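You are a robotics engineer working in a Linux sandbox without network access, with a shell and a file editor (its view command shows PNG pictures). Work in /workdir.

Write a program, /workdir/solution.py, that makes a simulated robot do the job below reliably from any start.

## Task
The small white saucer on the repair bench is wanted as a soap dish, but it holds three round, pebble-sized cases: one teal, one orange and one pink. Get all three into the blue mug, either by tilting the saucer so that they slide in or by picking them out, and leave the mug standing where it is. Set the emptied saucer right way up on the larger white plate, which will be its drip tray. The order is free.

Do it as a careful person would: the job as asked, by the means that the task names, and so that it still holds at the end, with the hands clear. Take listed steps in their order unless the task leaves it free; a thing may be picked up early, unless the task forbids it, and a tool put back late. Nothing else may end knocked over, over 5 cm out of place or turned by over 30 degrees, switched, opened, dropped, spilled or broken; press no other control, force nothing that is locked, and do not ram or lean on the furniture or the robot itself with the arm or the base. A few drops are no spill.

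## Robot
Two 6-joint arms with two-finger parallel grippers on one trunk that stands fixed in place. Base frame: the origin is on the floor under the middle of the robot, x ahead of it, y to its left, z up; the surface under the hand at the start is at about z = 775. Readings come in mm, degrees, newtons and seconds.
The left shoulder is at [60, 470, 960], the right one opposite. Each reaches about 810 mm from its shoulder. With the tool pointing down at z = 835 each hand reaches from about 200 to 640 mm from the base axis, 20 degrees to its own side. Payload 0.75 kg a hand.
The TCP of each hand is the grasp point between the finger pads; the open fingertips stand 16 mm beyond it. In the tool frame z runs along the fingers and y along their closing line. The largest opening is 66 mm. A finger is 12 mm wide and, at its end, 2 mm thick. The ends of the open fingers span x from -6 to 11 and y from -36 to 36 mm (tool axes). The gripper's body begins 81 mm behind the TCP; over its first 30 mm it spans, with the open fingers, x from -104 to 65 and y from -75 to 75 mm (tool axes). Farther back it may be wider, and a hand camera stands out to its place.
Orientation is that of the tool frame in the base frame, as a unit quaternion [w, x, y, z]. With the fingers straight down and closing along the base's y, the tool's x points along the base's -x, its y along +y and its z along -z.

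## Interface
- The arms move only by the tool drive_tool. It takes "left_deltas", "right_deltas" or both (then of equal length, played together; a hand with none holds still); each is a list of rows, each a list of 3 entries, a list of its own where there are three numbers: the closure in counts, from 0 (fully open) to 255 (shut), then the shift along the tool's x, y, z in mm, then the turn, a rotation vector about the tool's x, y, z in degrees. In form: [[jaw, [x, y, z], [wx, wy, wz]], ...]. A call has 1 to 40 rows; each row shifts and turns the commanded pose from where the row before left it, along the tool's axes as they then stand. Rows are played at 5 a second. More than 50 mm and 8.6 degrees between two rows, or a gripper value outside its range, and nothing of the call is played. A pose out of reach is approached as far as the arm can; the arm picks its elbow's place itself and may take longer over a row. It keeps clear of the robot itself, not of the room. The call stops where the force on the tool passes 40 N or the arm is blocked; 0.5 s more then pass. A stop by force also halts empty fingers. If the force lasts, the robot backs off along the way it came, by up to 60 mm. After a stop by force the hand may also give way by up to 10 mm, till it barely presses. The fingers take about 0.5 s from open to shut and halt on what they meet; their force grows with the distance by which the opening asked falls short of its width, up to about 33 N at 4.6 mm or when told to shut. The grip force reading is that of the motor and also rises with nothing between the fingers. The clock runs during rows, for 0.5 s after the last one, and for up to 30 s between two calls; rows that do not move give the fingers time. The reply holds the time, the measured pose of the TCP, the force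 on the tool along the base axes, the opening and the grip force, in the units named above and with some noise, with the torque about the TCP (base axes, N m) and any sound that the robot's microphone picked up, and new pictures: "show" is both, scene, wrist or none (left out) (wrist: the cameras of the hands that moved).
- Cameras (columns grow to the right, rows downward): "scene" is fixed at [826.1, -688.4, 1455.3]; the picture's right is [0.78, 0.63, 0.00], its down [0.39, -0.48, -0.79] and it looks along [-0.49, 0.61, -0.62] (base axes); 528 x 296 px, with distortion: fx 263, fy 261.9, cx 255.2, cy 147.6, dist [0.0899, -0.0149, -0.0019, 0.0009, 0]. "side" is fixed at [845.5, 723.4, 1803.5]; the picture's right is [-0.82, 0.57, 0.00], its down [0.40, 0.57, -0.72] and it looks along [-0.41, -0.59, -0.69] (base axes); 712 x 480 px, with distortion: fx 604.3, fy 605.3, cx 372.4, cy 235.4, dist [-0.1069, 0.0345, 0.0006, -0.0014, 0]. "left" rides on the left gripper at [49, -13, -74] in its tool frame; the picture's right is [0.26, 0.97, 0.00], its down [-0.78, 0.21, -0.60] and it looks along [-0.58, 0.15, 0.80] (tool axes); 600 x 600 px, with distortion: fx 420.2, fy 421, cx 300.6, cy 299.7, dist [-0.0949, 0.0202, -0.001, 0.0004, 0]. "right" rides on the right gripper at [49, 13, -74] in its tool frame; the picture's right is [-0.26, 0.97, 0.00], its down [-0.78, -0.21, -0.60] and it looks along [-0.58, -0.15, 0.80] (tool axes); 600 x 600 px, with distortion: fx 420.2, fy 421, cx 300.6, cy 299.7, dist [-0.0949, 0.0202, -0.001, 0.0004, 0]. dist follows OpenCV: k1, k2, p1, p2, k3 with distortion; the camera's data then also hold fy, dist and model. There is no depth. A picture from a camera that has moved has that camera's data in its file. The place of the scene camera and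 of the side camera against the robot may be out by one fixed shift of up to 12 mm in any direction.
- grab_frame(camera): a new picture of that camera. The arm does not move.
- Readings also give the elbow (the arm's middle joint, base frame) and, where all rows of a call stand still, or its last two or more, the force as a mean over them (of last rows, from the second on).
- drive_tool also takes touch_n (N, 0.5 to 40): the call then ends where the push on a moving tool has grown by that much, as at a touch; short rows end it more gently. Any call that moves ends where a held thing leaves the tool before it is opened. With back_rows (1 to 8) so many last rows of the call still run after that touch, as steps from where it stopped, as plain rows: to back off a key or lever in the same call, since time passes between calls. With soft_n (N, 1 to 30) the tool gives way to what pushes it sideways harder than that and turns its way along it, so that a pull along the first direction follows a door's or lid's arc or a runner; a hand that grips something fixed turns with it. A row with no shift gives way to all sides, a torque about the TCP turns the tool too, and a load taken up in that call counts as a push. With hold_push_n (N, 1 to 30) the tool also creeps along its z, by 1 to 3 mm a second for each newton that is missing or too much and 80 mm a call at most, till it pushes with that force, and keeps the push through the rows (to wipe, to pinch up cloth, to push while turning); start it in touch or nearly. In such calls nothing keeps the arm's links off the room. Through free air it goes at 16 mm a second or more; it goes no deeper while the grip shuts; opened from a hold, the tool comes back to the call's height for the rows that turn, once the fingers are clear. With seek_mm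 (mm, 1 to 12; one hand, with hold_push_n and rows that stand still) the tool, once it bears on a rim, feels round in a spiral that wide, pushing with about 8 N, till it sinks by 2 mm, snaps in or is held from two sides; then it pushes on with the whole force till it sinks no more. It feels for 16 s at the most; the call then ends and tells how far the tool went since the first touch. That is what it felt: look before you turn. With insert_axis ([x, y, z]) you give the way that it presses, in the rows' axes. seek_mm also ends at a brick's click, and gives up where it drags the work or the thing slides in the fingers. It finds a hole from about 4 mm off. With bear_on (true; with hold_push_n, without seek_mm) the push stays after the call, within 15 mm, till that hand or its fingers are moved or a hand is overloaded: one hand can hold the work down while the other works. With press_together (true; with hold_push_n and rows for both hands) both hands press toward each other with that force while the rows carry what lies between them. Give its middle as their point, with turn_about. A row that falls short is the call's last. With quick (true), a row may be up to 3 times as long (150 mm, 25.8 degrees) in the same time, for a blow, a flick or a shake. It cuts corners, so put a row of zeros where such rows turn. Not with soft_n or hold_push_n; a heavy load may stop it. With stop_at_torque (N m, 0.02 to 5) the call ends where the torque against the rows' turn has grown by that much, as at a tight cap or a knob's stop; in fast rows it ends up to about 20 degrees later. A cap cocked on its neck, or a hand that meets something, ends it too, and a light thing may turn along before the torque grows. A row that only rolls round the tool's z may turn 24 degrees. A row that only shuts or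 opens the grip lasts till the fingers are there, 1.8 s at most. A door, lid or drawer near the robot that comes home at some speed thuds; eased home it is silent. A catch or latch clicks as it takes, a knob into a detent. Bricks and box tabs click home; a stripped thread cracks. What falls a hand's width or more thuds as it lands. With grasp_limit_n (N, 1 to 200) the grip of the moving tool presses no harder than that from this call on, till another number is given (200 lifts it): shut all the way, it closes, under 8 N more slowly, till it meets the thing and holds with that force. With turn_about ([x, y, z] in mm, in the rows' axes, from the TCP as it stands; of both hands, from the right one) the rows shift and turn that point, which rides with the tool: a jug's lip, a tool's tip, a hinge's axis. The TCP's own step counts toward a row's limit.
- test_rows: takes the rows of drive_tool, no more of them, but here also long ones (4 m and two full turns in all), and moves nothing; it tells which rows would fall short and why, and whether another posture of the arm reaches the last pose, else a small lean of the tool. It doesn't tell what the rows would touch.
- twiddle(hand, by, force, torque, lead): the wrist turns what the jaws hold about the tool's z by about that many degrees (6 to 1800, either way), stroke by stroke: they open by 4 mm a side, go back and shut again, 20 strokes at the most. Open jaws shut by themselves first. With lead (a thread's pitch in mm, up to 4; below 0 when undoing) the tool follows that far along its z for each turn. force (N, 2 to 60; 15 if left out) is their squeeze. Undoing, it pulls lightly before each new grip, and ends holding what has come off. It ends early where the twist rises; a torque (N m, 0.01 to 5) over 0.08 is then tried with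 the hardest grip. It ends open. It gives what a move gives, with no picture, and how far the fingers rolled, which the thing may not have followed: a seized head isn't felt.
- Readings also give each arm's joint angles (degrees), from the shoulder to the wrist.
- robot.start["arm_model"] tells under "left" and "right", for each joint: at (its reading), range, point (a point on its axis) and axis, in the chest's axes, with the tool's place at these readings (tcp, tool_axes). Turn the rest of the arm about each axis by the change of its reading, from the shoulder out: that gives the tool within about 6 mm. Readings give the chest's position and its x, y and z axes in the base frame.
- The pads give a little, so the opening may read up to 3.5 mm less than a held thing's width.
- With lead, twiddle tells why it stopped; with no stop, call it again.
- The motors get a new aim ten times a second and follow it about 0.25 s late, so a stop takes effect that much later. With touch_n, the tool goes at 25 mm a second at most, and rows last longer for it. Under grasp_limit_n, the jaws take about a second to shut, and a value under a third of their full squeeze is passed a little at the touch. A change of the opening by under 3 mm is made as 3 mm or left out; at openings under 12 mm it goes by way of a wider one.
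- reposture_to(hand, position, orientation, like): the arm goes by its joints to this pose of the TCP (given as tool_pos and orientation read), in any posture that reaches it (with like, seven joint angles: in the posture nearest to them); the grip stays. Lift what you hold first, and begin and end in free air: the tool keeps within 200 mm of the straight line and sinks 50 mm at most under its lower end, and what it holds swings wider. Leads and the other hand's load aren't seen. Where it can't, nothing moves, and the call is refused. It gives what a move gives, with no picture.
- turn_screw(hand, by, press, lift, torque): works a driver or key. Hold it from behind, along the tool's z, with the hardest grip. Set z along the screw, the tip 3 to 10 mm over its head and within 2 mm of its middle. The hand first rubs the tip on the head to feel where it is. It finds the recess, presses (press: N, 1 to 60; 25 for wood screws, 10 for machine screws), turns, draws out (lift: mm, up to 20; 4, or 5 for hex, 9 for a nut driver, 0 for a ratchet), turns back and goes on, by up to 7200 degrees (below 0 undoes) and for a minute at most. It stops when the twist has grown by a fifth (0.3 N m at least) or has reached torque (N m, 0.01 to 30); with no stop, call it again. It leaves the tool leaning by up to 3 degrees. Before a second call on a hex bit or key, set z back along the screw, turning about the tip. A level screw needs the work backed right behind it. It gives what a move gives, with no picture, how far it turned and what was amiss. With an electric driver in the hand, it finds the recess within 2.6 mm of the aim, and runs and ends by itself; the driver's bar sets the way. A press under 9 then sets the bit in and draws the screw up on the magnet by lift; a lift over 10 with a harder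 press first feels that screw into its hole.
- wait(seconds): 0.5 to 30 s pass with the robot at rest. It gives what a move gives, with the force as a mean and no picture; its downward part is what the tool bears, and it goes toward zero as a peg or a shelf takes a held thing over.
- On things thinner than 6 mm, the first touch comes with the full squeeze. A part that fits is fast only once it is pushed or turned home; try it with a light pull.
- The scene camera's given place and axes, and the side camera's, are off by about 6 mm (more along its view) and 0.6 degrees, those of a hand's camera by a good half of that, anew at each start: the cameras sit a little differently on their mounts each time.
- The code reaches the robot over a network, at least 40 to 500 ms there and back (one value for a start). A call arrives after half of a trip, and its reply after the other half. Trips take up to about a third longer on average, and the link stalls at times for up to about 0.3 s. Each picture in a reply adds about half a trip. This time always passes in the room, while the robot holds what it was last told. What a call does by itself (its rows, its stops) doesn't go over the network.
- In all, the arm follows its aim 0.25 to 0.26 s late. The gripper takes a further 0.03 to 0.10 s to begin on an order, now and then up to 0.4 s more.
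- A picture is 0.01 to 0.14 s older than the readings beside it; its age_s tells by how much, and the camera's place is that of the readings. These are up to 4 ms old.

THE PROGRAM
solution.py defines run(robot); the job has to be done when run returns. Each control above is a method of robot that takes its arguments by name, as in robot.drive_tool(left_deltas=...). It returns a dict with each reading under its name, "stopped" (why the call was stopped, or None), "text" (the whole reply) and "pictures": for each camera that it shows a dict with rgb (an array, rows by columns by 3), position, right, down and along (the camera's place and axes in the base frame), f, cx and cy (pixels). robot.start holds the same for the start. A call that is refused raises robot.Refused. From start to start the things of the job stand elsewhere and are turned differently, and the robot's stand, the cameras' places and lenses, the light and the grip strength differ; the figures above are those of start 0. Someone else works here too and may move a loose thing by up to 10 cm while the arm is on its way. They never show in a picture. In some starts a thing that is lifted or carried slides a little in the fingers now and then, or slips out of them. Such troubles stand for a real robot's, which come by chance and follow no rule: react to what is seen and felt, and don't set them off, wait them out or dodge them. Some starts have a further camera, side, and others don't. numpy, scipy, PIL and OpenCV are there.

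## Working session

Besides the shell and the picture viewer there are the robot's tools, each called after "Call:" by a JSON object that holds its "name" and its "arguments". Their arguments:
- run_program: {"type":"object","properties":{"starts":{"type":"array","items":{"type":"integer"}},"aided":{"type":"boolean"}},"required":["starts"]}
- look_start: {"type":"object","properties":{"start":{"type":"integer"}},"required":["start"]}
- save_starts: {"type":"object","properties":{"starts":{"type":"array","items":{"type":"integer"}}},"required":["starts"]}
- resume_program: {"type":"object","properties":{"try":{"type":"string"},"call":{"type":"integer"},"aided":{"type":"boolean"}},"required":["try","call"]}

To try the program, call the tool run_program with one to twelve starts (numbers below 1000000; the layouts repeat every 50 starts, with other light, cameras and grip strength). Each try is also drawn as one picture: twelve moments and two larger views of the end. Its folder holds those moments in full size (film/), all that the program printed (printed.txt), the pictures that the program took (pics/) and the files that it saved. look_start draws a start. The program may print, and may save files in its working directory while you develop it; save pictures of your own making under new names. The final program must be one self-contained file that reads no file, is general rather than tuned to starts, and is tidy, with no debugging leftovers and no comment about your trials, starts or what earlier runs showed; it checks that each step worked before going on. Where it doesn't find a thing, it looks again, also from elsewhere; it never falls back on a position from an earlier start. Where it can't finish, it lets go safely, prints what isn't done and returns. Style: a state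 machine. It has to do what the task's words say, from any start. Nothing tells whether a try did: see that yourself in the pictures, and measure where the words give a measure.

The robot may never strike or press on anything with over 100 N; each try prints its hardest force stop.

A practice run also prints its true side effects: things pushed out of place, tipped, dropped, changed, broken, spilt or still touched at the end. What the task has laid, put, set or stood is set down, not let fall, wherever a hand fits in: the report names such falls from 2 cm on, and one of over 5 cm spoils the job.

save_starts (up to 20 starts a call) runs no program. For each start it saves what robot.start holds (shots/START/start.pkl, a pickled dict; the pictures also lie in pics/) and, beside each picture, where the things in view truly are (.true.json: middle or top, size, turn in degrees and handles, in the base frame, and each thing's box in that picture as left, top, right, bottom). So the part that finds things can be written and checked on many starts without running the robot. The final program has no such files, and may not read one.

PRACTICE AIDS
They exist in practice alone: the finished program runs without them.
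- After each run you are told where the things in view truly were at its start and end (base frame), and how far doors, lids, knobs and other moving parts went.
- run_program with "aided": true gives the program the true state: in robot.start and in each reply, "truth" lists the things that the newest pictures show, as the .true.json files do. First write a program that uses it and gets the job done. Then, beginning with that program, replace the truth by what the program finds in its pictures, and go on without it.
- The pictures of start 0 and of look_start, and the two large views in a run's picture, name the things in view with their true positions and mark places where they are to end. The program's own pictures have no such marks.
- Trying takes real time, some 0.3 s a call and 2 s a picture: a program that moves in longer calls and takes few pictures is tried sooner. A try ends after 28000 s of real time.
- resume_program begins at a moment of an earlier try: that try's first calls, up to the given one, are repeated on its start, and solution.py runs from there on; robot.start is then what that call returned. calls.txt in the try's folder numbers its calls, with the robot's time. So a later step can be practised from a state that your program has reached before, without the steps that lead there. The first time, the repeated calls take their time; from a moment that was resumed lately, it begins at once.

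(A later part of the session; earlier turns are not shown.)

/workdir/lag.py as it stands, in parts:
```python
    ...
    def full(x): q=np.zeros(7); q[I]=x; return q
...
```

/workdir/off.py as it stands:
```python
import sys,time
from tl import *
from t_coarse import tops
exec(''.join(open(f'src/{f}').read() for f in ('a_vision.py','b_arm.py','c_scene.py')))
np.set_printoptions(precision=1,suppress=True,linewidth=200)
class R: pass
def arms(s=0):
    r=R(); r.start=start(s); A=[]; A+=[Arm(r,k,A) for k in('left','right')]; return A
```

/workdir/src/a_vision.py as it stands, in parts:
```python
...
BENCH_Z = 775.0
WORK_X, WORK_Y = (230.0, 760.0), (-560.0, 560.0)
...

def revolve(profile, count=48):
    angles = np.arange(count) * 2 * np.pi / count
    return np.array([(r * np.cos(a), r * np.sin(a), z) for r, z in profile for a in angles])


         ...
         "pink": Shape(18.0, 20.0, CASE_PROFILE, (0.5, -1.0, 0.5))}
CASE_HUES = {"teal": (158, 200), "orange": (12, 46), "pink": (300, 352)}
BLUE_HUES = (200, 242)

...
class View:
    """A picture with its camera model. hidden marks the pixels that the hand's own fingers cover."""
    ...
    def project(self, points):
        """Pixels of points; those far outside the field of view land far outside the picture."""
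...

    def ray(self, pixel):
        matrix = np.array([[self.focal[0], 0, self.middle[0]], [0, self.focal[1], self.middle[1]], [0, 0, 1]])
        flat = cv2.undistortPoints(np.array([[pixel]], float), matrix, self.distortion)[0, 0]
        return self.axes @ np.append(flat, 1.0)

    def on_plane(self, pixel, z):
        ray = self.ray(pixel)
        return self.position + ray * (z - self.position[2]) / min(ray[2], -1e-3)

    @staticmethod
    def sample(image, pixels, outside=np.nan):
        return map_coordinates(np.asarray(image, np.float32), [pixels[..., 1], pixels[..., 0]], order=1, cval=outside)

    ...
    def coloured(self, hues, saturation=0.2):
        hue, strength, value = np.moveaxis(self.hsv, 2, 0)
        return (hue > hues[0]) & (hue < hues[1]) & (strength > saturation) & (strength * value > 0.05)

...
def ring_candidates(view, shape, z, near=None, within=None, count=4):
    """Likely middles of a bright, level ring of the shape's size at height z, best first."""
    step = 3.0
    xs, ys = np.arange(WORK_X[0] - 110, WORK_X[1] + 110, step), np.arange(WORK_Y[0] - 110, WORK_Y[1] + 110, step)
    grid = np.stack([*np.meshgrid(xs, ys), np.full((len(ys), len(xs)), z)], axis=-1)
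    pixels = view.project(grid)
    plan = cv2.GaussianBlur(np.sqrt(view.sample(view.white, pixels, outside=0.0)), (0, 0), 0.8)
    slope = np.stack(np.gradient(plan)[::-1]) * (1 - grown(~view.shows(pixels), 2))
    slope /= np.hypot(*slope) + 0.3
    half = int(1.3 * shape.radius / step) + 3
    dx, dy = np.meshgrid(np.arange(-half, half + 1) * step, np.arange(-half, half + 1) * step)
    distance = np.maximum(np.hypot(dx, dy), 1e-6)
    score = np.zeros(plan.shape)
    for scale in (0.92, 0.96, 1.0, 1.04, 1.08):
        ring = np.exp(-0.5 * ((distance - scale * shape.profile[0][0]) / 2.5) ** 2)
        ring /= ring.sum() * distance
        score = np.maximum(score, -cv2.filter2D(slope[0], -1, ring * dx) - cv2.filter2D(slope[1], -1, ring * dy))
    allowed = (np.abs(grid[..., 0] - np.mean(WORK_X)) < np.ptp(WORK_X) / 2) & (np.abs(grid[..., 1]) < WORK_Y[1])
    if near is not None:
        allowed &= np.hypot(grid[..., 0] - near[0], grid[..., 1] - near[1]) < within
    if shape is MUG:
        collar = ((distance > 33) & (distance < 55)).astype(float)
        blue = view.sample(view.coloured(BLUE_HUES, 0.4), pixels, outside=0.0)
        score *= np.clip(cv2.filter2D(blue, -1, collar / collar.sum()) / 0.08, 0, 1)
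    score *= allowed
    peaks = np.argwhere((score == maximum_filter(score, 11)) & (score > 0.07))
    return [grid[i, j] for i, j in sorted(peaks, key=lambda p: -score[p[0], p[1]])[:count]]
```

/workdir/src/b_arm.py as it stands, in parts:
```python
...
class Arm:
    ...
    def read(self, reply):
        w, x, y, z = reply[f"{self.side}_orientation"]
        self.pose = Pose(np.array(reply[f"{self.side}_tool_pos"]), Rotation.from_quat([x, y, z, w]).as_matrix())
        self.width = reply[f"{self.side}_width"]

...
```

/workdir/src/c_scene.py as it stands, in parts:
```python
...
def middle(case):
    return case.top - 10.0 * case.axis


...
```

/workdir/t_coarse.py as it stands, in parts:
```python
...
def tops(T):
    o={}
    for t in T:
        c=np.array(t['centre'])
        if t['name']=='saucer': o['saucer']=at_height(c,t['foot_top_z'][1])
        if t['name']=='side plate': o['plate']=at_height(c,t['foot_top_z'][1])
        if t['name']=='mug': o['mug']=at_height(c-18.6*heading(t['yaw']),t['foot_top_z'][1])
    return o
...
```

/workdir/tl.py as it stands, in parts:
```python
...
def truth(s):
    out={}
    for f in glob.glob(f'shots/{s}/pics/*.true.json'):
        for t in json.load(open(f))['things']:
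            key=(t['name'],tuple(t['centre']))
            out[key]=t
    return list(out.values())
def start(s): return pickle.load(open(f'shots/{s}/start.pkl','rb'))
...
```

View /workdir/start0/pics/000_side.png

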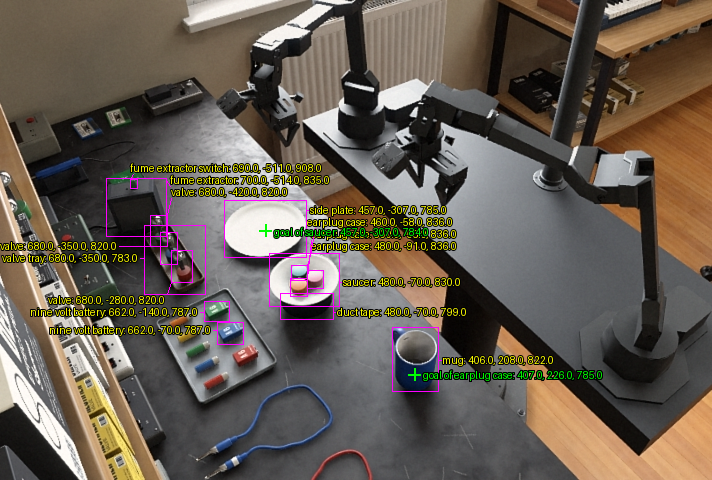

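View /workdir/start0/pics/000_scene.png

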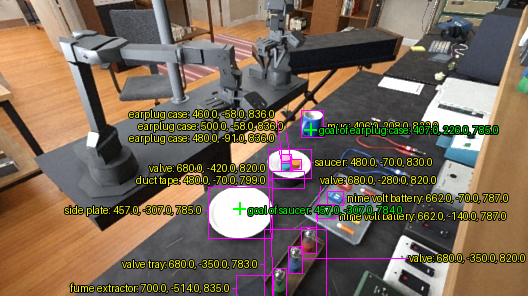

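```bash
cd /workdir && cat > t_list.py <<'E'
exec(open('off.py').read())
A=arms(0)
for s in range(30):
    T=truth(s); t=tops(T)
    mug=[x for x in T if x['name']=='mug'][0]
    st=start(s)
    print(s,'saucer',t['saucer'],'plate',t['plate'],'mug',t['mug'],'yaw',round(mug['yaw']), 'side' in st['pictures'], 'chest',np.array(st['chest position']))
E
python3 t_list.py; cat runs/014_start15/printed.txt | head -150
```

```text
0 saucer [480. -70. 840.] plate [ 457. -307.  795.] mug [407.3 226.6 870. ] yaw -94 True chest [ -0.1   0.1 960.1]
1 saucer [530. -20. 840.] plate [ 447. -278.  795.] mug [441.3 215.8 870. ] yaw 26 True chest [  0.   -0.1 959.9]
2 saucer [480. -20. 840.] plate [ 420. -235.  795.] mug [397.3 141.2 870. ] yaw -26 True chest [  0.2   0.1 960.1]
3 saucer [480.  30. 840.] plate [ 483. -170.  795.] mug [468.  270.5 870. ] yaw 166 True chest [  0.1   0.  959.9]
4 saucer [480.  30. 840.] plate [ 440. -169.  795.] mug [364.5 204.9 870. ] yaw -174 True chest [ -0.2  -0.  960. ]
5 saucer [530. -20. 840.] plate [ 433. -195.  795.] mug [551.4 266.8 870. ] yaw -132 True chest [ -0.1   0.1 960.1]
6 saucer [480.  30. 840.] plate [ 496. -196.  795.] mug [457.9 254.5 870. ] yaw -96 True chest [ -0.    0.  960.1]
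7 saucer [530. -20. 840.] plate [ 450. -281.  795.] mug [437.2 245.6 870. ] yaw 42 True chest [ -0.1   0.  960. ]
8 saucer [480. -70. 840.] plate [ 501. -330.  795.] mug [452.4 161.  870. ] yaw 66 True chest [ -0.1   0.1 960. ]
9 saucer [480.  30. 840.] plate [ 483. -213.  795.] mug [503.  237.5 870. ] yaw -166 True chest [  0.   -0.1 960.1]
10 saucer [480. -70. 840.] plate [ 401. -301.  795.] mug [479.2 106.  870. ] yaw 131 True chest [ -0.    0.1 960.1]
11 saucer [480. -20. 840.] plate [ 415. -243.  795.] mug [365.6 169.4 870. ] yaw -34 True chest [ -0.2   0.  960. ]
12 saucer [530. -20. 840.] plate [ 486. -258.  795.] mug [458.6 191.2 870. ] yaw 73 True chest [  0.   -0.  960.1]
13 saucer [480.  30. 840.] plate [ 397. -199.  795.] mug [479.8 255.1 870. ] yaw 12 True chest [ -0.    0.2 959.9]
14 saucer [480.  30. 840.] plate [ 404. -193.  795.] mug [431.9 180.6 870. ] yaw 99 True chest [  0.1  -0.1 960. ]
15 saucer [530. -70. 840.] plate [ 468. -286.  795.] mug [511.4  72.6 870. ] yaw 27 True chest [  0.1   0.1 960. ]
16 saucer [480. -20. 840.] plate [ 460. -271.  795.] mug [398.3 214.5 870. ] yaw -169 True chest [  0.    0.  960.1]
17 saucer [480. -70. 840.] plate [ 406. -288.  795.] mug [414.4 161.  870. ] yaw 3 True chest [  0.   -0.1 960. ]
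18 saucer [480.  30. 840.] plate [ 429. -191.  795.] mug [514.7 250.5 870. ] yaw 142 True chest [  0.1  -0.1 959.9]
19 saucer [480. -20. 840.] plate [ 460. -284.  795.] mug [476.7 212.2 870. ] yaw -154 True chest [  0.2  -0.1 960. ]
20 saucer [480.  30. 840.] plate [ 434. -225.  795.] mug [444.  179.2 870. ] yaw 15 True chest [ -0.   0. 960.]
21 saucer [480. -70. 840.] plate [ 456. -328.  795.] mug [487.7  97.6 870. ] yaw 111 True chest [  0.1  -0.2 959.9]
22 saucer [480. -70. 840.] plate [ 437. -315.  795.] mug [375.8 104.  870. ] yaw 105 True chest [ -0.1  -0.  960.1]
23 saucer [530. -20. 840.] plate [ 492. -240.  795.] mug [506.  220.4 870. ] yaw 87 True chest [ -0.1   0.  960. ]
24 saucer [480. -70. 840.] plate [ 425. -318.  795.] mug [474.7 218.2 870. ] yaw -125 True chest [  0.1   0.  959.8]
25 saucer [480. -20. 840.] plate [ 425. -266.  795.] mug [389.5 266.  870. ] yaw 104 True chest [ -0.1   0.1 960. ]
26 saucer [480. -20. 840.] plate [ 428. -240.  795.] mug [370.  275.5 870. ] yaw -14 True chest [ -0.1  -0.1 960. ]
27 saucer [530.  30. 840.] plate [ 493. -201.  795.] mug [578.3 191.  870. ] yaw -151 True chest [  0.1   0.1 959.9]
28 saucer [530. -70. 840.] plate [ 464. -287.  795.] mug [426.6 125.3 870. ] yaw -176 True chest [  0.1   0.  959.7]
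29 saucer [480.  30. 840.] plate [ 462. -217.  795.] mug [359.  184.1 870. ] yaw 36 True chest [ -0.   -0.  959.9]
STATE survey in mug []
      plate [ 463.1 -298.1  796. ] tilt [-0.   0.6] m 0.71 s 1.00 sd [1.  2.4 1.9 0.7 0.6] 0.2s
      saucer [526.4 -77.  840.5] tilt [-0.2  0.4] m 1.00 s 1.00 sd [0.7 1.8 1.9 0.6 0.6] 0.3s
      mug [508.4  68.8 870.9] tilt [-1.6  1.1] m 0.87 s 1.00 sd [0.8 1.5 2.  1.2 1.2] 0.2s
STATE inspect in mug []
   [2] t=5.2 r n=12 p [ 305.3 -404.5 1078. ] q [ 14 -20 107   1  93   0] F [12  5  5] w 66.0 0.0  
   [3] t=7.9 l n=10 p [385.2  30.2 965.4] q [54 33 60  0 77  4] F [-13  19  -4] w 66.0 0.1  
   [4] t=8.9 l n=2 p [385.5  30.  965.6] q [54 33 60  0 77  4] F [-13  17  -4] w 66.0 0.1  PIC
      saucer [538.2 -70.8 850. ] tilt [ 2.8 -4.6] m 1.00 s 1.00 sd [1.2 0.8 1.2 0.3 0.3] 0.0s
      -> [528.7 -76.6 843.2] skew [-5.3  0.5] mount [ 45.1 -15.1 -74.1]
      pink [510.1 -65.4 848.4] tilt [0.  0.8] m 1.00 s 0.58 sd [1.3 1.  1.4 2.5 2.6] 0.1s
      teal [529.4 -98.2 848.2] tilt [ 1.2 -0.6] m 0.96 s 0.71 sd [1.5 1.4 1.4 2.6 2.2] 0.1s
      orange [548.7 -64.5 848.2] tilt [0.3 0.7] m 0.99 s 0.80 sd [1.6 1.  1.4 1.8 2.3] 0.1s
      PLAN teal right 0.24 room 1.0 posture [ 33.  557.1 848.2  16.5 -11.4 -55.4] 1.4s
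STATE pick in mug []
   [5] t=15.6 l n=17 p [ 301.5  406.7 1076. ] q [ 14 -20 108   1  93  -1] F [12 -5  4] w 66.0 0.0  
   [6] t=19.5 r n=15 p [ 527.4 -131.9  950.8] q [ 30  40  53  18  77 -60] F [-23 -14  -4] w 47.9 0.0  
   [7] t=20.5 r n=2 p [ 527.5 -131.7  951. ] q [ 30  40  53  18  77 -60] F [-22 -12  -4] w 47.9 0.0  PIC
      saucer [529.7 -65.5 849.7] tilt [ 2.9 -0.8] m 1.00 s 0.85 sd [0.1 0.5 0.8 0.3 0.3] 0.0s
      -> [528.4 -70.6 846.5] skew [-2.1  2.1] mount [ 50.5  16.1 -77.9]
      mug [509.2  61.2 881.4] tilt [-0.   0.5] m 1.00 s 0.75 sd [0.7 6.4 3.2 0.9 0.5] 0.0s
      -> [509.4  61.2 881.4] skew [-2.1  1.9] mount [ 50.5  16.1 -77.9]
      teal [529.2 -90.9 850.8] tilt [ 3.8 -0.7] m 1.00 s 0.67 sd [0.3 1.2 1.3 3.6 1.3] 0.1s
   [8] t=23.5 r n=6 p [ 529.5 -104.7  892.2] q [ 32  46  53  18  70 -60] F [-11  -7   2] w 47.9 0.2  
   [9] t=24.6 r n=2 p [ 529.5 -104.5  892. ] q [ 32  46  53  18  70 -60] F [-9 -7  2] w 47.9 0.0  PIC
      saucer [529.7 -70.1 846. ] tilt [-0. -0.] m 1.00 s 0.69 sd [0.1 0.2 0.4 0.2 0.2] 0.0s
      -> [529.7 -70.1 846. ] skew [-2.   1.9] mount [ 50.5  16.1 -77.9]
      mug [510.6  61.1 879.6] tilt [-0.1  0.5] m 1.00 s 0.78 sd [0.8 6.1 1.9 0.6 0.3] 0.0s
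      -> [510.7  61.1 879.6] skew [-2.1  1.7] mount [ 50.5  16.1 -77.9]
      teal [530.8 -89.5 849.1] tilt [ 4.  -0.5] m 1.00 s 0.64 sd [0.3 0.9 1.  2.5 1.2] 0.1s
   [10] t=28.6 r n=8 p [530.5 -86.2 853.6] q [ 34  52  50  18  68 -60] F [-22 -16   1] w 47.9 0.2  
   [11] t=29.7 r n=2 p [530.9 -85.9 854. ] q [ 34  52  50  18  68 -60] F [-20 -13   0] w 47.9 0.1  
   [12] t=30.8 r n=2 p [531.  -85.9 854. ] q [ 34  52  50  18  68 -60] F [-20 -14   1] w 47.9 0.1  
      left over [-0.  -2.2  0.5]
   [13] t=32.6 r n=5 p [531.6 -85.8 854. ] q [ 34  52  50  18  68 -60] F [-18 -11   2] w 34.0 33.0  
   [14] t=34.9 r n=8 p [528.5 -91.8 924. ] q [ 33  51  38  17  83 -56] F [-1  1 -8] w 34.0 32.8  
STATE deposit in mug []
STATE put_aside in mug []
   [15] t=38.6 r n=15 p [373.1 -19.8 834.2] q [ 49  40  75  21  56 -72] F [3 3 4] w 34.0 33.2  
   [16] t=41.8 r n=14 p [373.5 -18.7 803.7] q [ 49  44  76  22  53 -74] F [-4 -3 -1] w 34.0 33.5 stopped in row 12 (right hand): the force on the tool changed by as much as was asked; the commanded pose now lies on the row's line, as far along as the tool got 
   TEXT ["right joints allow a turn about the tool's z of: [250.0, -100.0]", "stopped in row 12 (right hand): the force on the tool changed by as much as was asked; the commanded pose now lies on the row's line, as far along as the tool got"]
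   [17] t=43.6 r n=5 p [373.8 -19.3 803.2] q [ 49  44  76  22  53 -74] F [4 3 0] w 47.9 0.0  
   [18] t=45.3 r n=5 p [370.9 -22.8 846.5] q [ 49  40  74  20  60 -71] F [-1 -2 -7] w 47.9 0.0  
STATE inspect in mug []
   [19] t=49.8 r n=19 p [ 301.9 -405.9 1079.6] q [ 14 -21 107   1  93  -1] F [11  5  5] w 47.9 0.1  
   [20] t=54.0 l n=18 p [413.6  19.  938.8] q [52 40 52 -1 78  3] F [-18  24  -5] w 66.0 0.0  
   [21] t=55.2 l n=2 p [413.6  18.8 939. ] q [52 40 52 -1 78  3] F [-16  21  -5] w 66.0 0.0  PIC
      saucer [528.6 -76.6 842.8] tilt [ 0.1 -0.2] m 0.99 s 1.00 sd [0.8 0.7 1.  0.2 0.3] 0.0s
      -> [528.2 -76.7 842.6] skew [-5.4  0.5] mount [ 45.2 -15.1 -74. ]
      pink [510.  -65.8 847.2] tilt [1.1 2.3] m 1.00 s 0.83 sd [1.2 1.  1.4 1.6 1.9] 0.0s
      teal [373.6 -34.5 794. ] tilt [-3.9 -1.4] m 0.98 s 1.00 sd [0.2 0.8 1.4 2.4 1. ] 0.0s
      orange [548.8 -64.9 847.3] tilt [0.6 1.5] m 0.89 s 0.82 sd [1.5 1.  1.4 1.6 2.1] 0.0s
      PLAN pink right 0.08 room 0.94 posture [ 51.2 513.  847.2 -30.3 -26.1  49.3] 1.1s
STATE pick in mug []
   [22] t=61.9 l n=18 p [ 304.2  404.5 1077.3] q [ 15 -20 107   0  93   0] F [14 -5  6] w 66.0 0.0  
   [23] t=66.2 r n=18 p [442.5 -70.2 935.4] q [ 57  27  84 -43  52  78] F [ -6 -11   2] w 47.9 0.0  
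   [24] t=67.2 r n=2 p [442.5 -70.  935.5] q [ 57  27  84 -43  51  78] F [-6 -9  3] w 47.9 0.0  PIC
      saucer [525.7 -72.7 840. ] tilt [-0.2  1.1] m 1.00 s 0.83 sd [0.6 0.1 0.6 0.2 0.2] 0.0s
      -> [527.5 -72.3 841.5] skew [-1.9  0.2] mount [ 50.5  16.1 -77.9]
      mug [499.   63.7 876. ] tilt [-0.3  0.1] m 1.00 s 0.34 sd [11.5  6.2  6.1  1.2  1.3] 0.0s
      -> [499.   63.8 876. ] skew [-1.9  0.1] mount [ 50.5  16.1 -77.9]
      pink [510.4 -60.4 845.2] tilt [ 0.8 -0.3] m 0.96 s 0.75 sd [1.4 0.2 1.2 1.3 2.4] 0.0s
   [25] t=69.3 r n=6 p [482.7 -61.7 882.1] q [ 54  37  78 -44  47  78] F [-11 -14   3] w 47.9 0.0  
   [26] t=70.4 r n=2 p [483.  -61.5 882.3] q [ 54  37  78 -44  47  78] F [-11 -13   2] w 47.9 0.0  PIC
      saucer [527.8 -72.5 841.5] tilt [0.  0.2] m 0.99 s 0.84 sd [0.3 0.1 0.3 0.1 0.2] 0.0s
      -> [527.9 -72.5 841.7] skew [-1.9  0.1] mount [ 50.5  16.1 -77.9]
      pink [512.  -61.1 845.1] tilt [ 2. -0.] m 0.88 s 0.75 sd [1.1 0.2 0.7 1.  1.4] 0.0s
   [27] t=72.9 r n=8 p [507.2 -59.6 850. ] q [ 52  43  74 -45  44  78] F [-13 -14   4] w 47.9 0.0  
   [28] t=74.0 r n=2 p [508.5 -60.3 849.9] q [ 52  43  74 -45  44  78] F [-11 -12   4] w 47.9 0.2  
      left over [ 0.2 -0.2 -0.1]
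   [29] t=75.9 r n=5 p [509.9 -59.9 850.2] q [ 52  43  74 -45  44  78] F [ -9 -10   3] w 34.0 33.0  
   [30] t=78.2 r n=8 p [499.5 -60.4 924.8] q [ 52  37  70 -38  54  68] F [15 18 -3] w 34.0 33.4  
STATE deposit in mug []
STATE put_aside in mug []
   [31] t=81.7 r n=14 p [ 362.5 -117.5  831.9] q [ 64  27 110 -62  42 115] F [1 3 6] w 34.0 32.8  
   [32] t=85.1 r n=14 p [ 362.5 -116.9  798.2] q [ 64  32 110 -68  40 122] F [ 0 -2 -1] w 34.0 33.4 stopped in row 14 (right hand): the force on the tool changed by as much as was asked; the commanded pose now lies on the row's line, as far along as the tool got 
   TEXT ["right joints allow a turn about the tool's z of: [50.0, -290.0]", "stopped in row 14 (right hand): the force on the tool changed by as much as was asked; the commanded pose now lies on the row's line, as far along as the tool got"]
   [33] t=87.0 r n=5 p [ 362.4 -117.   798.2] q [ 64  32 110 -68  40 122] F [1 4 0] w 47.9 0.1  
   [34] t=88.6 r n=5 p [ 360.3 -121.7  845.5] q [ 64  24 110 -59  44 110] F [  2   2 -10] w 47.9 0.0  
STATE inspect in mug []
   [35] t=92.9 r n=18 p [ 301.3 -407.2 1073.7] q [ 14 -20 108   1  93  -1] F [ 3  1 -7] w 47.9 0.1  
   [36] t=97.0 l n=17 p [389.7  34.3 960.7] q [53 33 61 -1 77  4] F [-15  20  -6] w 66.0 0.0  
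   [37] t=98.1 l n=2 p [389.8  34.1 960.9] q [53 33 61 -1 77  4] F [-14  19  -6] w 66.0 0.0  PIC
      saucer [529.  -76.1 843.5] tilt [ 0.1 -0.2] m 1.00 s 1.00 sd [1.1 0.9 1.2 0.3 0.3] 0.0s
      -> [528.8 -76.3 843.4] skew [-5.4  0.5] mount [ 45.2 -15.1 -74. ]
      pink NOT FOUND 0.0s
      teal [374.4 -34.  794.4] tilt [-4.4 -1.9] m 0.99 s 1.00 sd [0.3 0.9 1.4 3.  1.3] 0.0s
      orange [548.8 -64.2 848.3] tilt [-0.7 -4.4] m 0.95 s 1.00 sd [1.6 1.1 1.4 2.1 2.2] 0.1s
   [38] t=102.4 l n=17 p [ 305.6  404.7 1075.6] q [ 15 -20 107   0  93   0] F [12 -6  4] w 66.0 0.0  
   [39] t=105.9 r n=14 p [ 352.4 -121.1  950.9] q [ 50  36  60   1 104   1] F [-13 -18  -4] w 66.0 0.1  
   [40] t=107.0 r n=2 p [ 352.4 -120.9  951. ] q [ 50  36  60   1 104   1] F [-13 -16  -4] w 66.0 0.1  PIC
      saucer [525.4 -62.9 843.6] tilt [2.3 0.4] m 1.00 s 0.80 sd [1.2 0.6 1.4 0.3 0.4] 0.0s
      -> [526.1 -67.1 842.5] skew [-3.   1.5] mount [ 50.5  16.1 -77.9]
      pink [ 362.9 -112.5  795. ] tilt [-0.5 -1.1] m 1.00 s 0.83 sd [0.4 0.2 1.4 1.3 2. ] 0.1s
      PLAN teal left 0.71 room 1.0 posture [-58.7 559.9 794.4   1.8  -9.8 -10.6] 0.7s
STATE pick in mug []
   [41] t=111.4 r n=14 p [ 303.6 -406.5 1076.6] q [ 14 -20 107   1  93  -1] F [12  4  4] w 66.0 0.1  
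   [42] t=116.5 l n=21 p [367.4 -22.8 899.8] q [59 44 54 -2 73 11] F [ 3 -5  7] w 47.9 0.1  
   [43] t=117.5 l n=2 p [367.3 -22.7 899.3] q [59 44 54 -2 73 11] F [ 3 -4  6] w 47.9 0.2  PIC
      plate [ 467.3 -295.6  797.2] tilt [-0.3 -0.4] m 1.00 s 0.37 sd [8.1 9.1 6.6 0.8 0.9] 0.0s
      -> [ 466.9 -295.3  796. ] skew [-5.2  0.7] mount [ 45.2 -15.1 -74. ]
      saucer [525.1 -77.4 842.5] tilt [0.3 0.3] m 1.00 s 0.59 sd [3.2 2.8 2.7 0.5 0.6] 0.0s
      -> [525.3 -77.5 843. ] skew [-5.2  0.5] mount [ 45.2 -15.1 -74. ]
      teal [372.  -34.5 793.8] tilt [-3.2 -4.2] m 1.00 s 1.00 sd [0.5 0.5 1.3 1.3 1.3] 0.1s
   [44] t=119.7 l n=6 p [372.4 -30.  831.5] q [59 50 55 -2 66 11] F [-4  4  4] w 47.9 0.0  
   [45] t=120.8 l n=2 p [372.6 -30.  831.3] q [59 50 55 -2 66 11] F [-2  4  4] w 47.9 0.1  PIC
      plate [ 463.8 -297.1  797.4] tilt [-0.2 -0.2] m 1.00 s 0.33 sd [11.4 12.9  5.9  0.7  0.8] 0.0s
      -> [ 463.7 -297.1  796.6] skew [-5.   0.6] mount [ 45.2 -15.1 -74. ]
      saucer [524.8 -79.4 841.5] tilt [ 0.3 -0. ] m 0.98 s 0.58 sd [4.4 4.  1.8 0.4 0.4] 0.0s
      -> [524.8 -79.4 841.6] skew [-5.2  0.5] mount [ 45.2 -15.1 -74. ]
      teal [371.1 -34.3 792.4] tilt [-3.2 -4.7] m 1.00 s 1.00 sd [0.4 0.4 0.9 1.1 1. ] 0.0s
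   [46] t=123.1 l n=7 p [373.8 -31.8 795.9] q [59 54 55 -3 63 12] F [-10  18   4] w 47.9 0.0  
   [47] t=124.2 l n=2 p [375.4 -35.6 794.9] q [59 55 54 -3 63 12] F [-14  26   1] w 47.9 0.0  
      left over [-1.1  0.3  2.1]
   [48] t=126.2 l n=5 p [375.5 -36.6 795.1] q [59 55 53 -3 63 12] F [-15  23   2] w 34.2 33.1  
   [49] t=129.6 l n=13 p [372.2 -35.5 878.3] q [59 51 45 -2 77 11] F [ 15 -25   2] w 34.2 32.9  
STATE deposit in mug []
   [50] t=132.5 l n=11 p [479.8  82.8 946.3] q [43 33 65 -1 64  0] F [ 21 -19   3] w 34.2 32.6  
   [51] t=133.6 l n=2 p [479.7  82.9 946.4] q [43 33 65 -1 64  0] F [ 19 -18   2] w 34.2 33.4  PIC
      mug [506.9  67.  877.7] tilt [-1.4 -0.3] m 1.00 s 0.50 sd [0.6 0.3 1.1 1.2 1.1] 0.0s
      -> [506.9  67.9 877.5] skew [-4.1  1. ] mount [ 45.2 -15.1 -74. ]
   [52] t=135.5 l n=5 p [499.   78.8 920.2] q [42 37 64  0 60 -1] F [-17  16  -1] w 34.2 33.1  
   [53] t=136.5 l n=2 p [499.3  78.7 920.4] q [42 37 64  0 60 -1] F [-16  14  -1] w 34.2 32.5  PIC
      mug [507.4  67.  875.2] tilt [-0.5 -1. ] m 0.98 s 0.51 sd [0.4 0.2 0.7 0.9 1. ] 0.0s
      -> [507.   67.2 875.1] skew [-4.2  1.5] mount [ 45.2 -15.1 -74. ]
   [54] t=139.0 l n=8 p [509.5  68.  884. ] q [42 42 61  0 58 -1] F [-18  16   1] w 34.2 32.9  
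   [55] t=140.1 l n=2 p [511.1  65.  883.4] q [42 43 60  0 58 -1] F [-18  18  -1] w 34.2 33.0  
      left over [-1.3  1.1  0.2]
   [56] t=141.1 l n=2 p [511.2  64.8 883.6] q [42 43 60  0 58 -1] F [-18  17  -1] w 34.2 32.6  PIC
      mug [506.5  66.  873.7] tilt [0.6 0.2] m 0.90 s 0.72 sd [0.2 0.1 0.3 0.3 0.3] 0.0s
      -> [506.5  65.9 873.7] skew [-4.3  0.9] mount [ 45.2 -15.1 -74. ]
   [57] t=143.2 l n=5 p [511.7  64.7 883.8] q [42 43 60  0 58 -1] F [-14  13   0] w 41.1 0.0  
   [58] t=144.9 l n=5 p [488.7  83.6 947.6] q [42 34 63  0 65 -1] F [ 16 -15   0] w 41.1 0.2  
   [59] t=146.1 l n=2 p [488.1  83.8 948.6] q [42 34 63  0 65 -1] F [ 19 -17   1] w 66.0 0.1  PIC
      mug [507.2  68.3 877.2] tilt [ 1.1 -0.5] m 0.98 s 1.00 sd [0.5 0.3 0.9 0.4 0.4] 0.0s
      -> [506.7  67.2 877.3] skew [-5.   0.6] mount [ 45.2 -15.1 -74. ]
STATE inspect in mug ['teal']
   [60] t=148.4 l n=7 p [385.5  29.3 948.4] q [54 34 61 -1 76  4] F [-8 12 -6] w 66.0 0.0  
   [61] t=149.5 l n=2 p [385.6  29.1 948.8] q [54 34 61 -1 76  4] F [-7 10 -7] w 66.0 0.1  PIC
      saucer [528.8 -75.8 843.6] tilt [ 0.6 -0.5] m 0.99 s 1.00 sd [1.1 0.8 1.1 0.3 0.3] 0.0s
      -> [528.1 -76.7 843.4] skew [-5.4  0.4] mount [ 45.2 -15.1 -74. ]
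      pink NOT FOUND 0.0s
      orange [548.5 -64.9 848.4] tilt [-1.3 -4.8] m 0.99 s 1.00 sd [1.7 1.1 1.4 1.9 2.1] 0.0s
   [62] t=153.8 l n=17 p [ 306.2  403.4 1078.5] q [ 15 -19 106   0  94   0] F [14 -4  5] w 66.0 0.1  
   [63] t=157.3 r n=14 p [ 345.  -114.7  952.1] q [ 51  36  60   1 104   1] F [-16 -18  -5] w 66.0 0.0  
   [64] t=158.3 r n=2 p [ 345.  -114.5  952.2] q [ 51  36  60   1 104   1] F [-13 -18  -5] w 66.0 0.0  PIC
      saucer [526.  -66.7 843.2] tilt [ 0. -0.] m 1.00 s 0.74 sd [1.5 0.7 1.7 0.4 0.4] 0.0s
      -> [526.  -66.7 843.1] skew [-3.   1.5] mount [ 50.5  16.1 -77.9]
      pink [ 363.2 -112.3  795. ] tilt [-1.3 -2.6] m 0.99 s 0.84 sd [0.4 0.2 1.4 1.4 2. ] 0.1s
      PLAN orange right 0.25 room 1.0 posture [ 40.9 567.2 848.4  -3.9 -19.6  11.2] 0.1s
```

```bash
cd /workdir && cp -r src src_bak2 && python3 - <<'E'
import re
def sub(path, old, new, count=1):
    s=open(path).read()
    assert s.count(old)>=1, (path, old)
    assert count!=1 or s.count(old)==1, (path, old, s.count(old))
    open(path,'w').write(s.replace(old,new))
A,B,C,D=('src/a_vision.py','src/b_arm.py','src/c_scene.py','src/d_job.py')
sub(A,'''CASE_HUES = {"teal": (158, 200), "orange": (12, 46), "pink": (300, 352)}
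BLUE_HUES = (200, 242)''','''CASE_HUES = {"teal": (158, 200), "orange": (12, 55), "pink": (300, 352)}
MUG_HUES, FLOOR_HUES = (200, 242), (12, 46)''')
sub(A,'view.coloured(BLUE_HUES, 0.4)','view.coloured(MUG_HUES, 0.4)')
sub(A,'''    def ray(self, pixel):
        matrix = np.array([[self.focal[0], 0, self.middle[0]], [0, self.focal[1], self.middle[1]], [0, 0, 1]])
        flat = cv2.undistortPoints(np.array([[pixel]], float), matrix, self.distortion)[0, 0]
        return self.axes @ np.append(flat, 1.0)

    def on_plane(self, pixel, z):
        ray = self.ray(pixel)
        return self.position + ray * (z - self.position[2]) / min(ray[2], -1e-3)
''','''    def ray(self, pixels):
        matrix = np.array([[self.focal[0], 0, self.middle[0]], [0, self.focal[1], self.middle[1]], [0, 0, 1]])
        flat = cv2.undistortPoints(np.array(pixels, float).reshape(-1, 1, 2), matrix, self.distortion)
        return flat.reshape(np.shape(pixels)) @ self.axes[:, :2].T + self.axes[:, 2]

    def on_plane(self, pixels, z):
        rays = self.ray(pixels)
        return self.position + rays * (z - self.position[2]) / np.minimum(rays[..., 2:], -1e-3)
''')
sub(A,'''def revolve(profile, count=48):''','''def level_grid(xs, ys, z):
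    return np.stack([*np.meshgrid(xs, ys), np.full((len(ys), len(xs)), z)], axis=-1)


def revolve(profile, count=48):''')
sub(A,'''    xs, ys = np.arange(WORK_X[0] - 110, WORK_X[1] + 110, step), np.arange(WORK_Y[0] - 110, WORK_Y[1] + 110, step)
    grid = np.stack([*np.meshgrid(xs, ys), np.full((len(ys), len(xs)), z)], axis=-1)
''','''    grid = level_grid(*(np.arange(low - 110, high + 110, step) for low, high in (WORK_X, WORK_Y)), z)
''')
s=open(A).read()
s+='''

def bench_edge(view):
    """The x of the bench's near edge, short of which the floor shows, or None."""
    xs = np.arange(200.0, 460.0, 2.0)
    pixels = view.project(level_grid(xs, np.arange(-450.0, 451.0, 5.0), BENCH_Z))
    floor = view.sample(view.coloured(FLOOR_HUES, 0.3), pixels, outside=0.0).mean(axis=0) > 0.12
    return xs[floor].max() if floor.any() else None
'''
open(A,'w').write(s)
E
cat > t_edge.py <<'E'
exec(open('off.py').read())
for s in range(30):
    st=start(s); t=tops(truth(s)); e=t['saucer'][0]-180
    print(s,e,[ (lambda x: None if x is None else x-e)(bench_edge(View(st['pictures'][c]))) for c in ('side','scene','left','right')])
E
python3 t_edge.py
```

```text
0 300.0 [np.float64(-6.0), np.float64(6.0), np.float64(18.0), None]
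1 350.0 [np.float64(-12.0), np.float64(-16.0), np.float64(-10.0), np.float64(-10.0)]
2 300.0 [np.float64(-2.0), np.float64(-8.0), np.float64(-12.0), np.float64(16.0)]
3 300.0 [np.float64(8.0), np.float64(4.0), np.float64(8.0), np.float64(-32.0)]
4 300.0 [np.float64(-6.0), np.float64(-4.0), np.float64(-12.0), np.float64(-34.0)]
5 350.0 [np.float64(-4.0), np.float64(10.0), np.float64(40.0), None]
6 300.0 [np.float64(-2.0), np.float64(6.0), np.float64(12.0), np.float64(-8.0)]
7 350.0 [np.float64(-10.0), np.float64(-8.0), np.float64(18.0), np.float64(4.0)]
8 300.0 [np.float64(4.0), np.float64(18.0), np.float64(-2.0), None]
9 300.0 [np.float64(-2.0), np.float64(-16.0), np.float64(6.0), np.float64(8.0)]
10 300.0 [np.float64(-6.0), np.float64(18.0), np.float64(-8.0), np.float64(12.0)]
11 300.0 [np.float64(-6.0), np.float64(0.0), np.float64(-10.0), np.float64(16.0)]
12 350.0 [np.float64(-16.0), np.float64(-4.0), np.float64(14.0), np.float64(-2.0)]
13 300.0 [np.float64(4.0), np.float64(4.0), np.float64(14.0), np.float64(-8.0)]
14 300.0 [np.float64(-10.0), np.float64(-8.0), np.float64(-8.0), np.float64(-2.0)]
15 350.0 [np.float64(-4.0), np.float64(-6.0), np.float64(22.0), np.float64(-8.0)]
16 300.0 [np.float64(0.0), np.float64(2.0), np.float64(22.0), np.float64(14.0)]
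17 300.0 [np.float64(-6.0), np.float64(-6.0), np.float64(-10.0), np.float64(-2.0)]
18 300.0 [np.float64(4.0), np.float64(-4.0), np.float64(10.0), np.float64(-10.0)]
19 300.0 [np.float64(-4.0), np.float64(-2.0), np.float64(16.0), np.float64(14.0)]
20 300.0 [np.float64(-6.0), np.float64(-6.0), np.float64(-6.0), np.float64(-6.0)]
21 300.0 [np.float64(-2.0), np.float64(2.0), np.float64(20.0), np.float64(6.0)]
22 300.0 [np.float64(8.0), np.float64(10.0), np.float64(8.0), np.float64(-2.0)]
23 350.0 [np.float64(-12.0), np.float64(-4.0), np.float64(4.0), np.float64(-6.0)]
24 300.0 [np.float64(-8.0), np.float64(10.0), np.float64(-4.0), np.float64(-10.0)]
25 300.0 [np.float64(0.0), np.float64(2.0), np.float64(-44.0), np.float64(22.0)]
26 300.0 [np.float64(-4.0), np.float64(-18.0), np.float64(-8.0), np.float64(-24.0)]
27 350.0 [np.float64(2.0), np.float64(-6.0), np.float64(20.0), np.float64(18.0)]
28 350.0 [np.float64(16.0), np.float64(12.0), np.float64(0.0), np.float64(-24.0)]
29 300.0 [np.float64(-4.0), np.float64(-14.0), np.float64(-26.0), np.float64(-2.0)]
```

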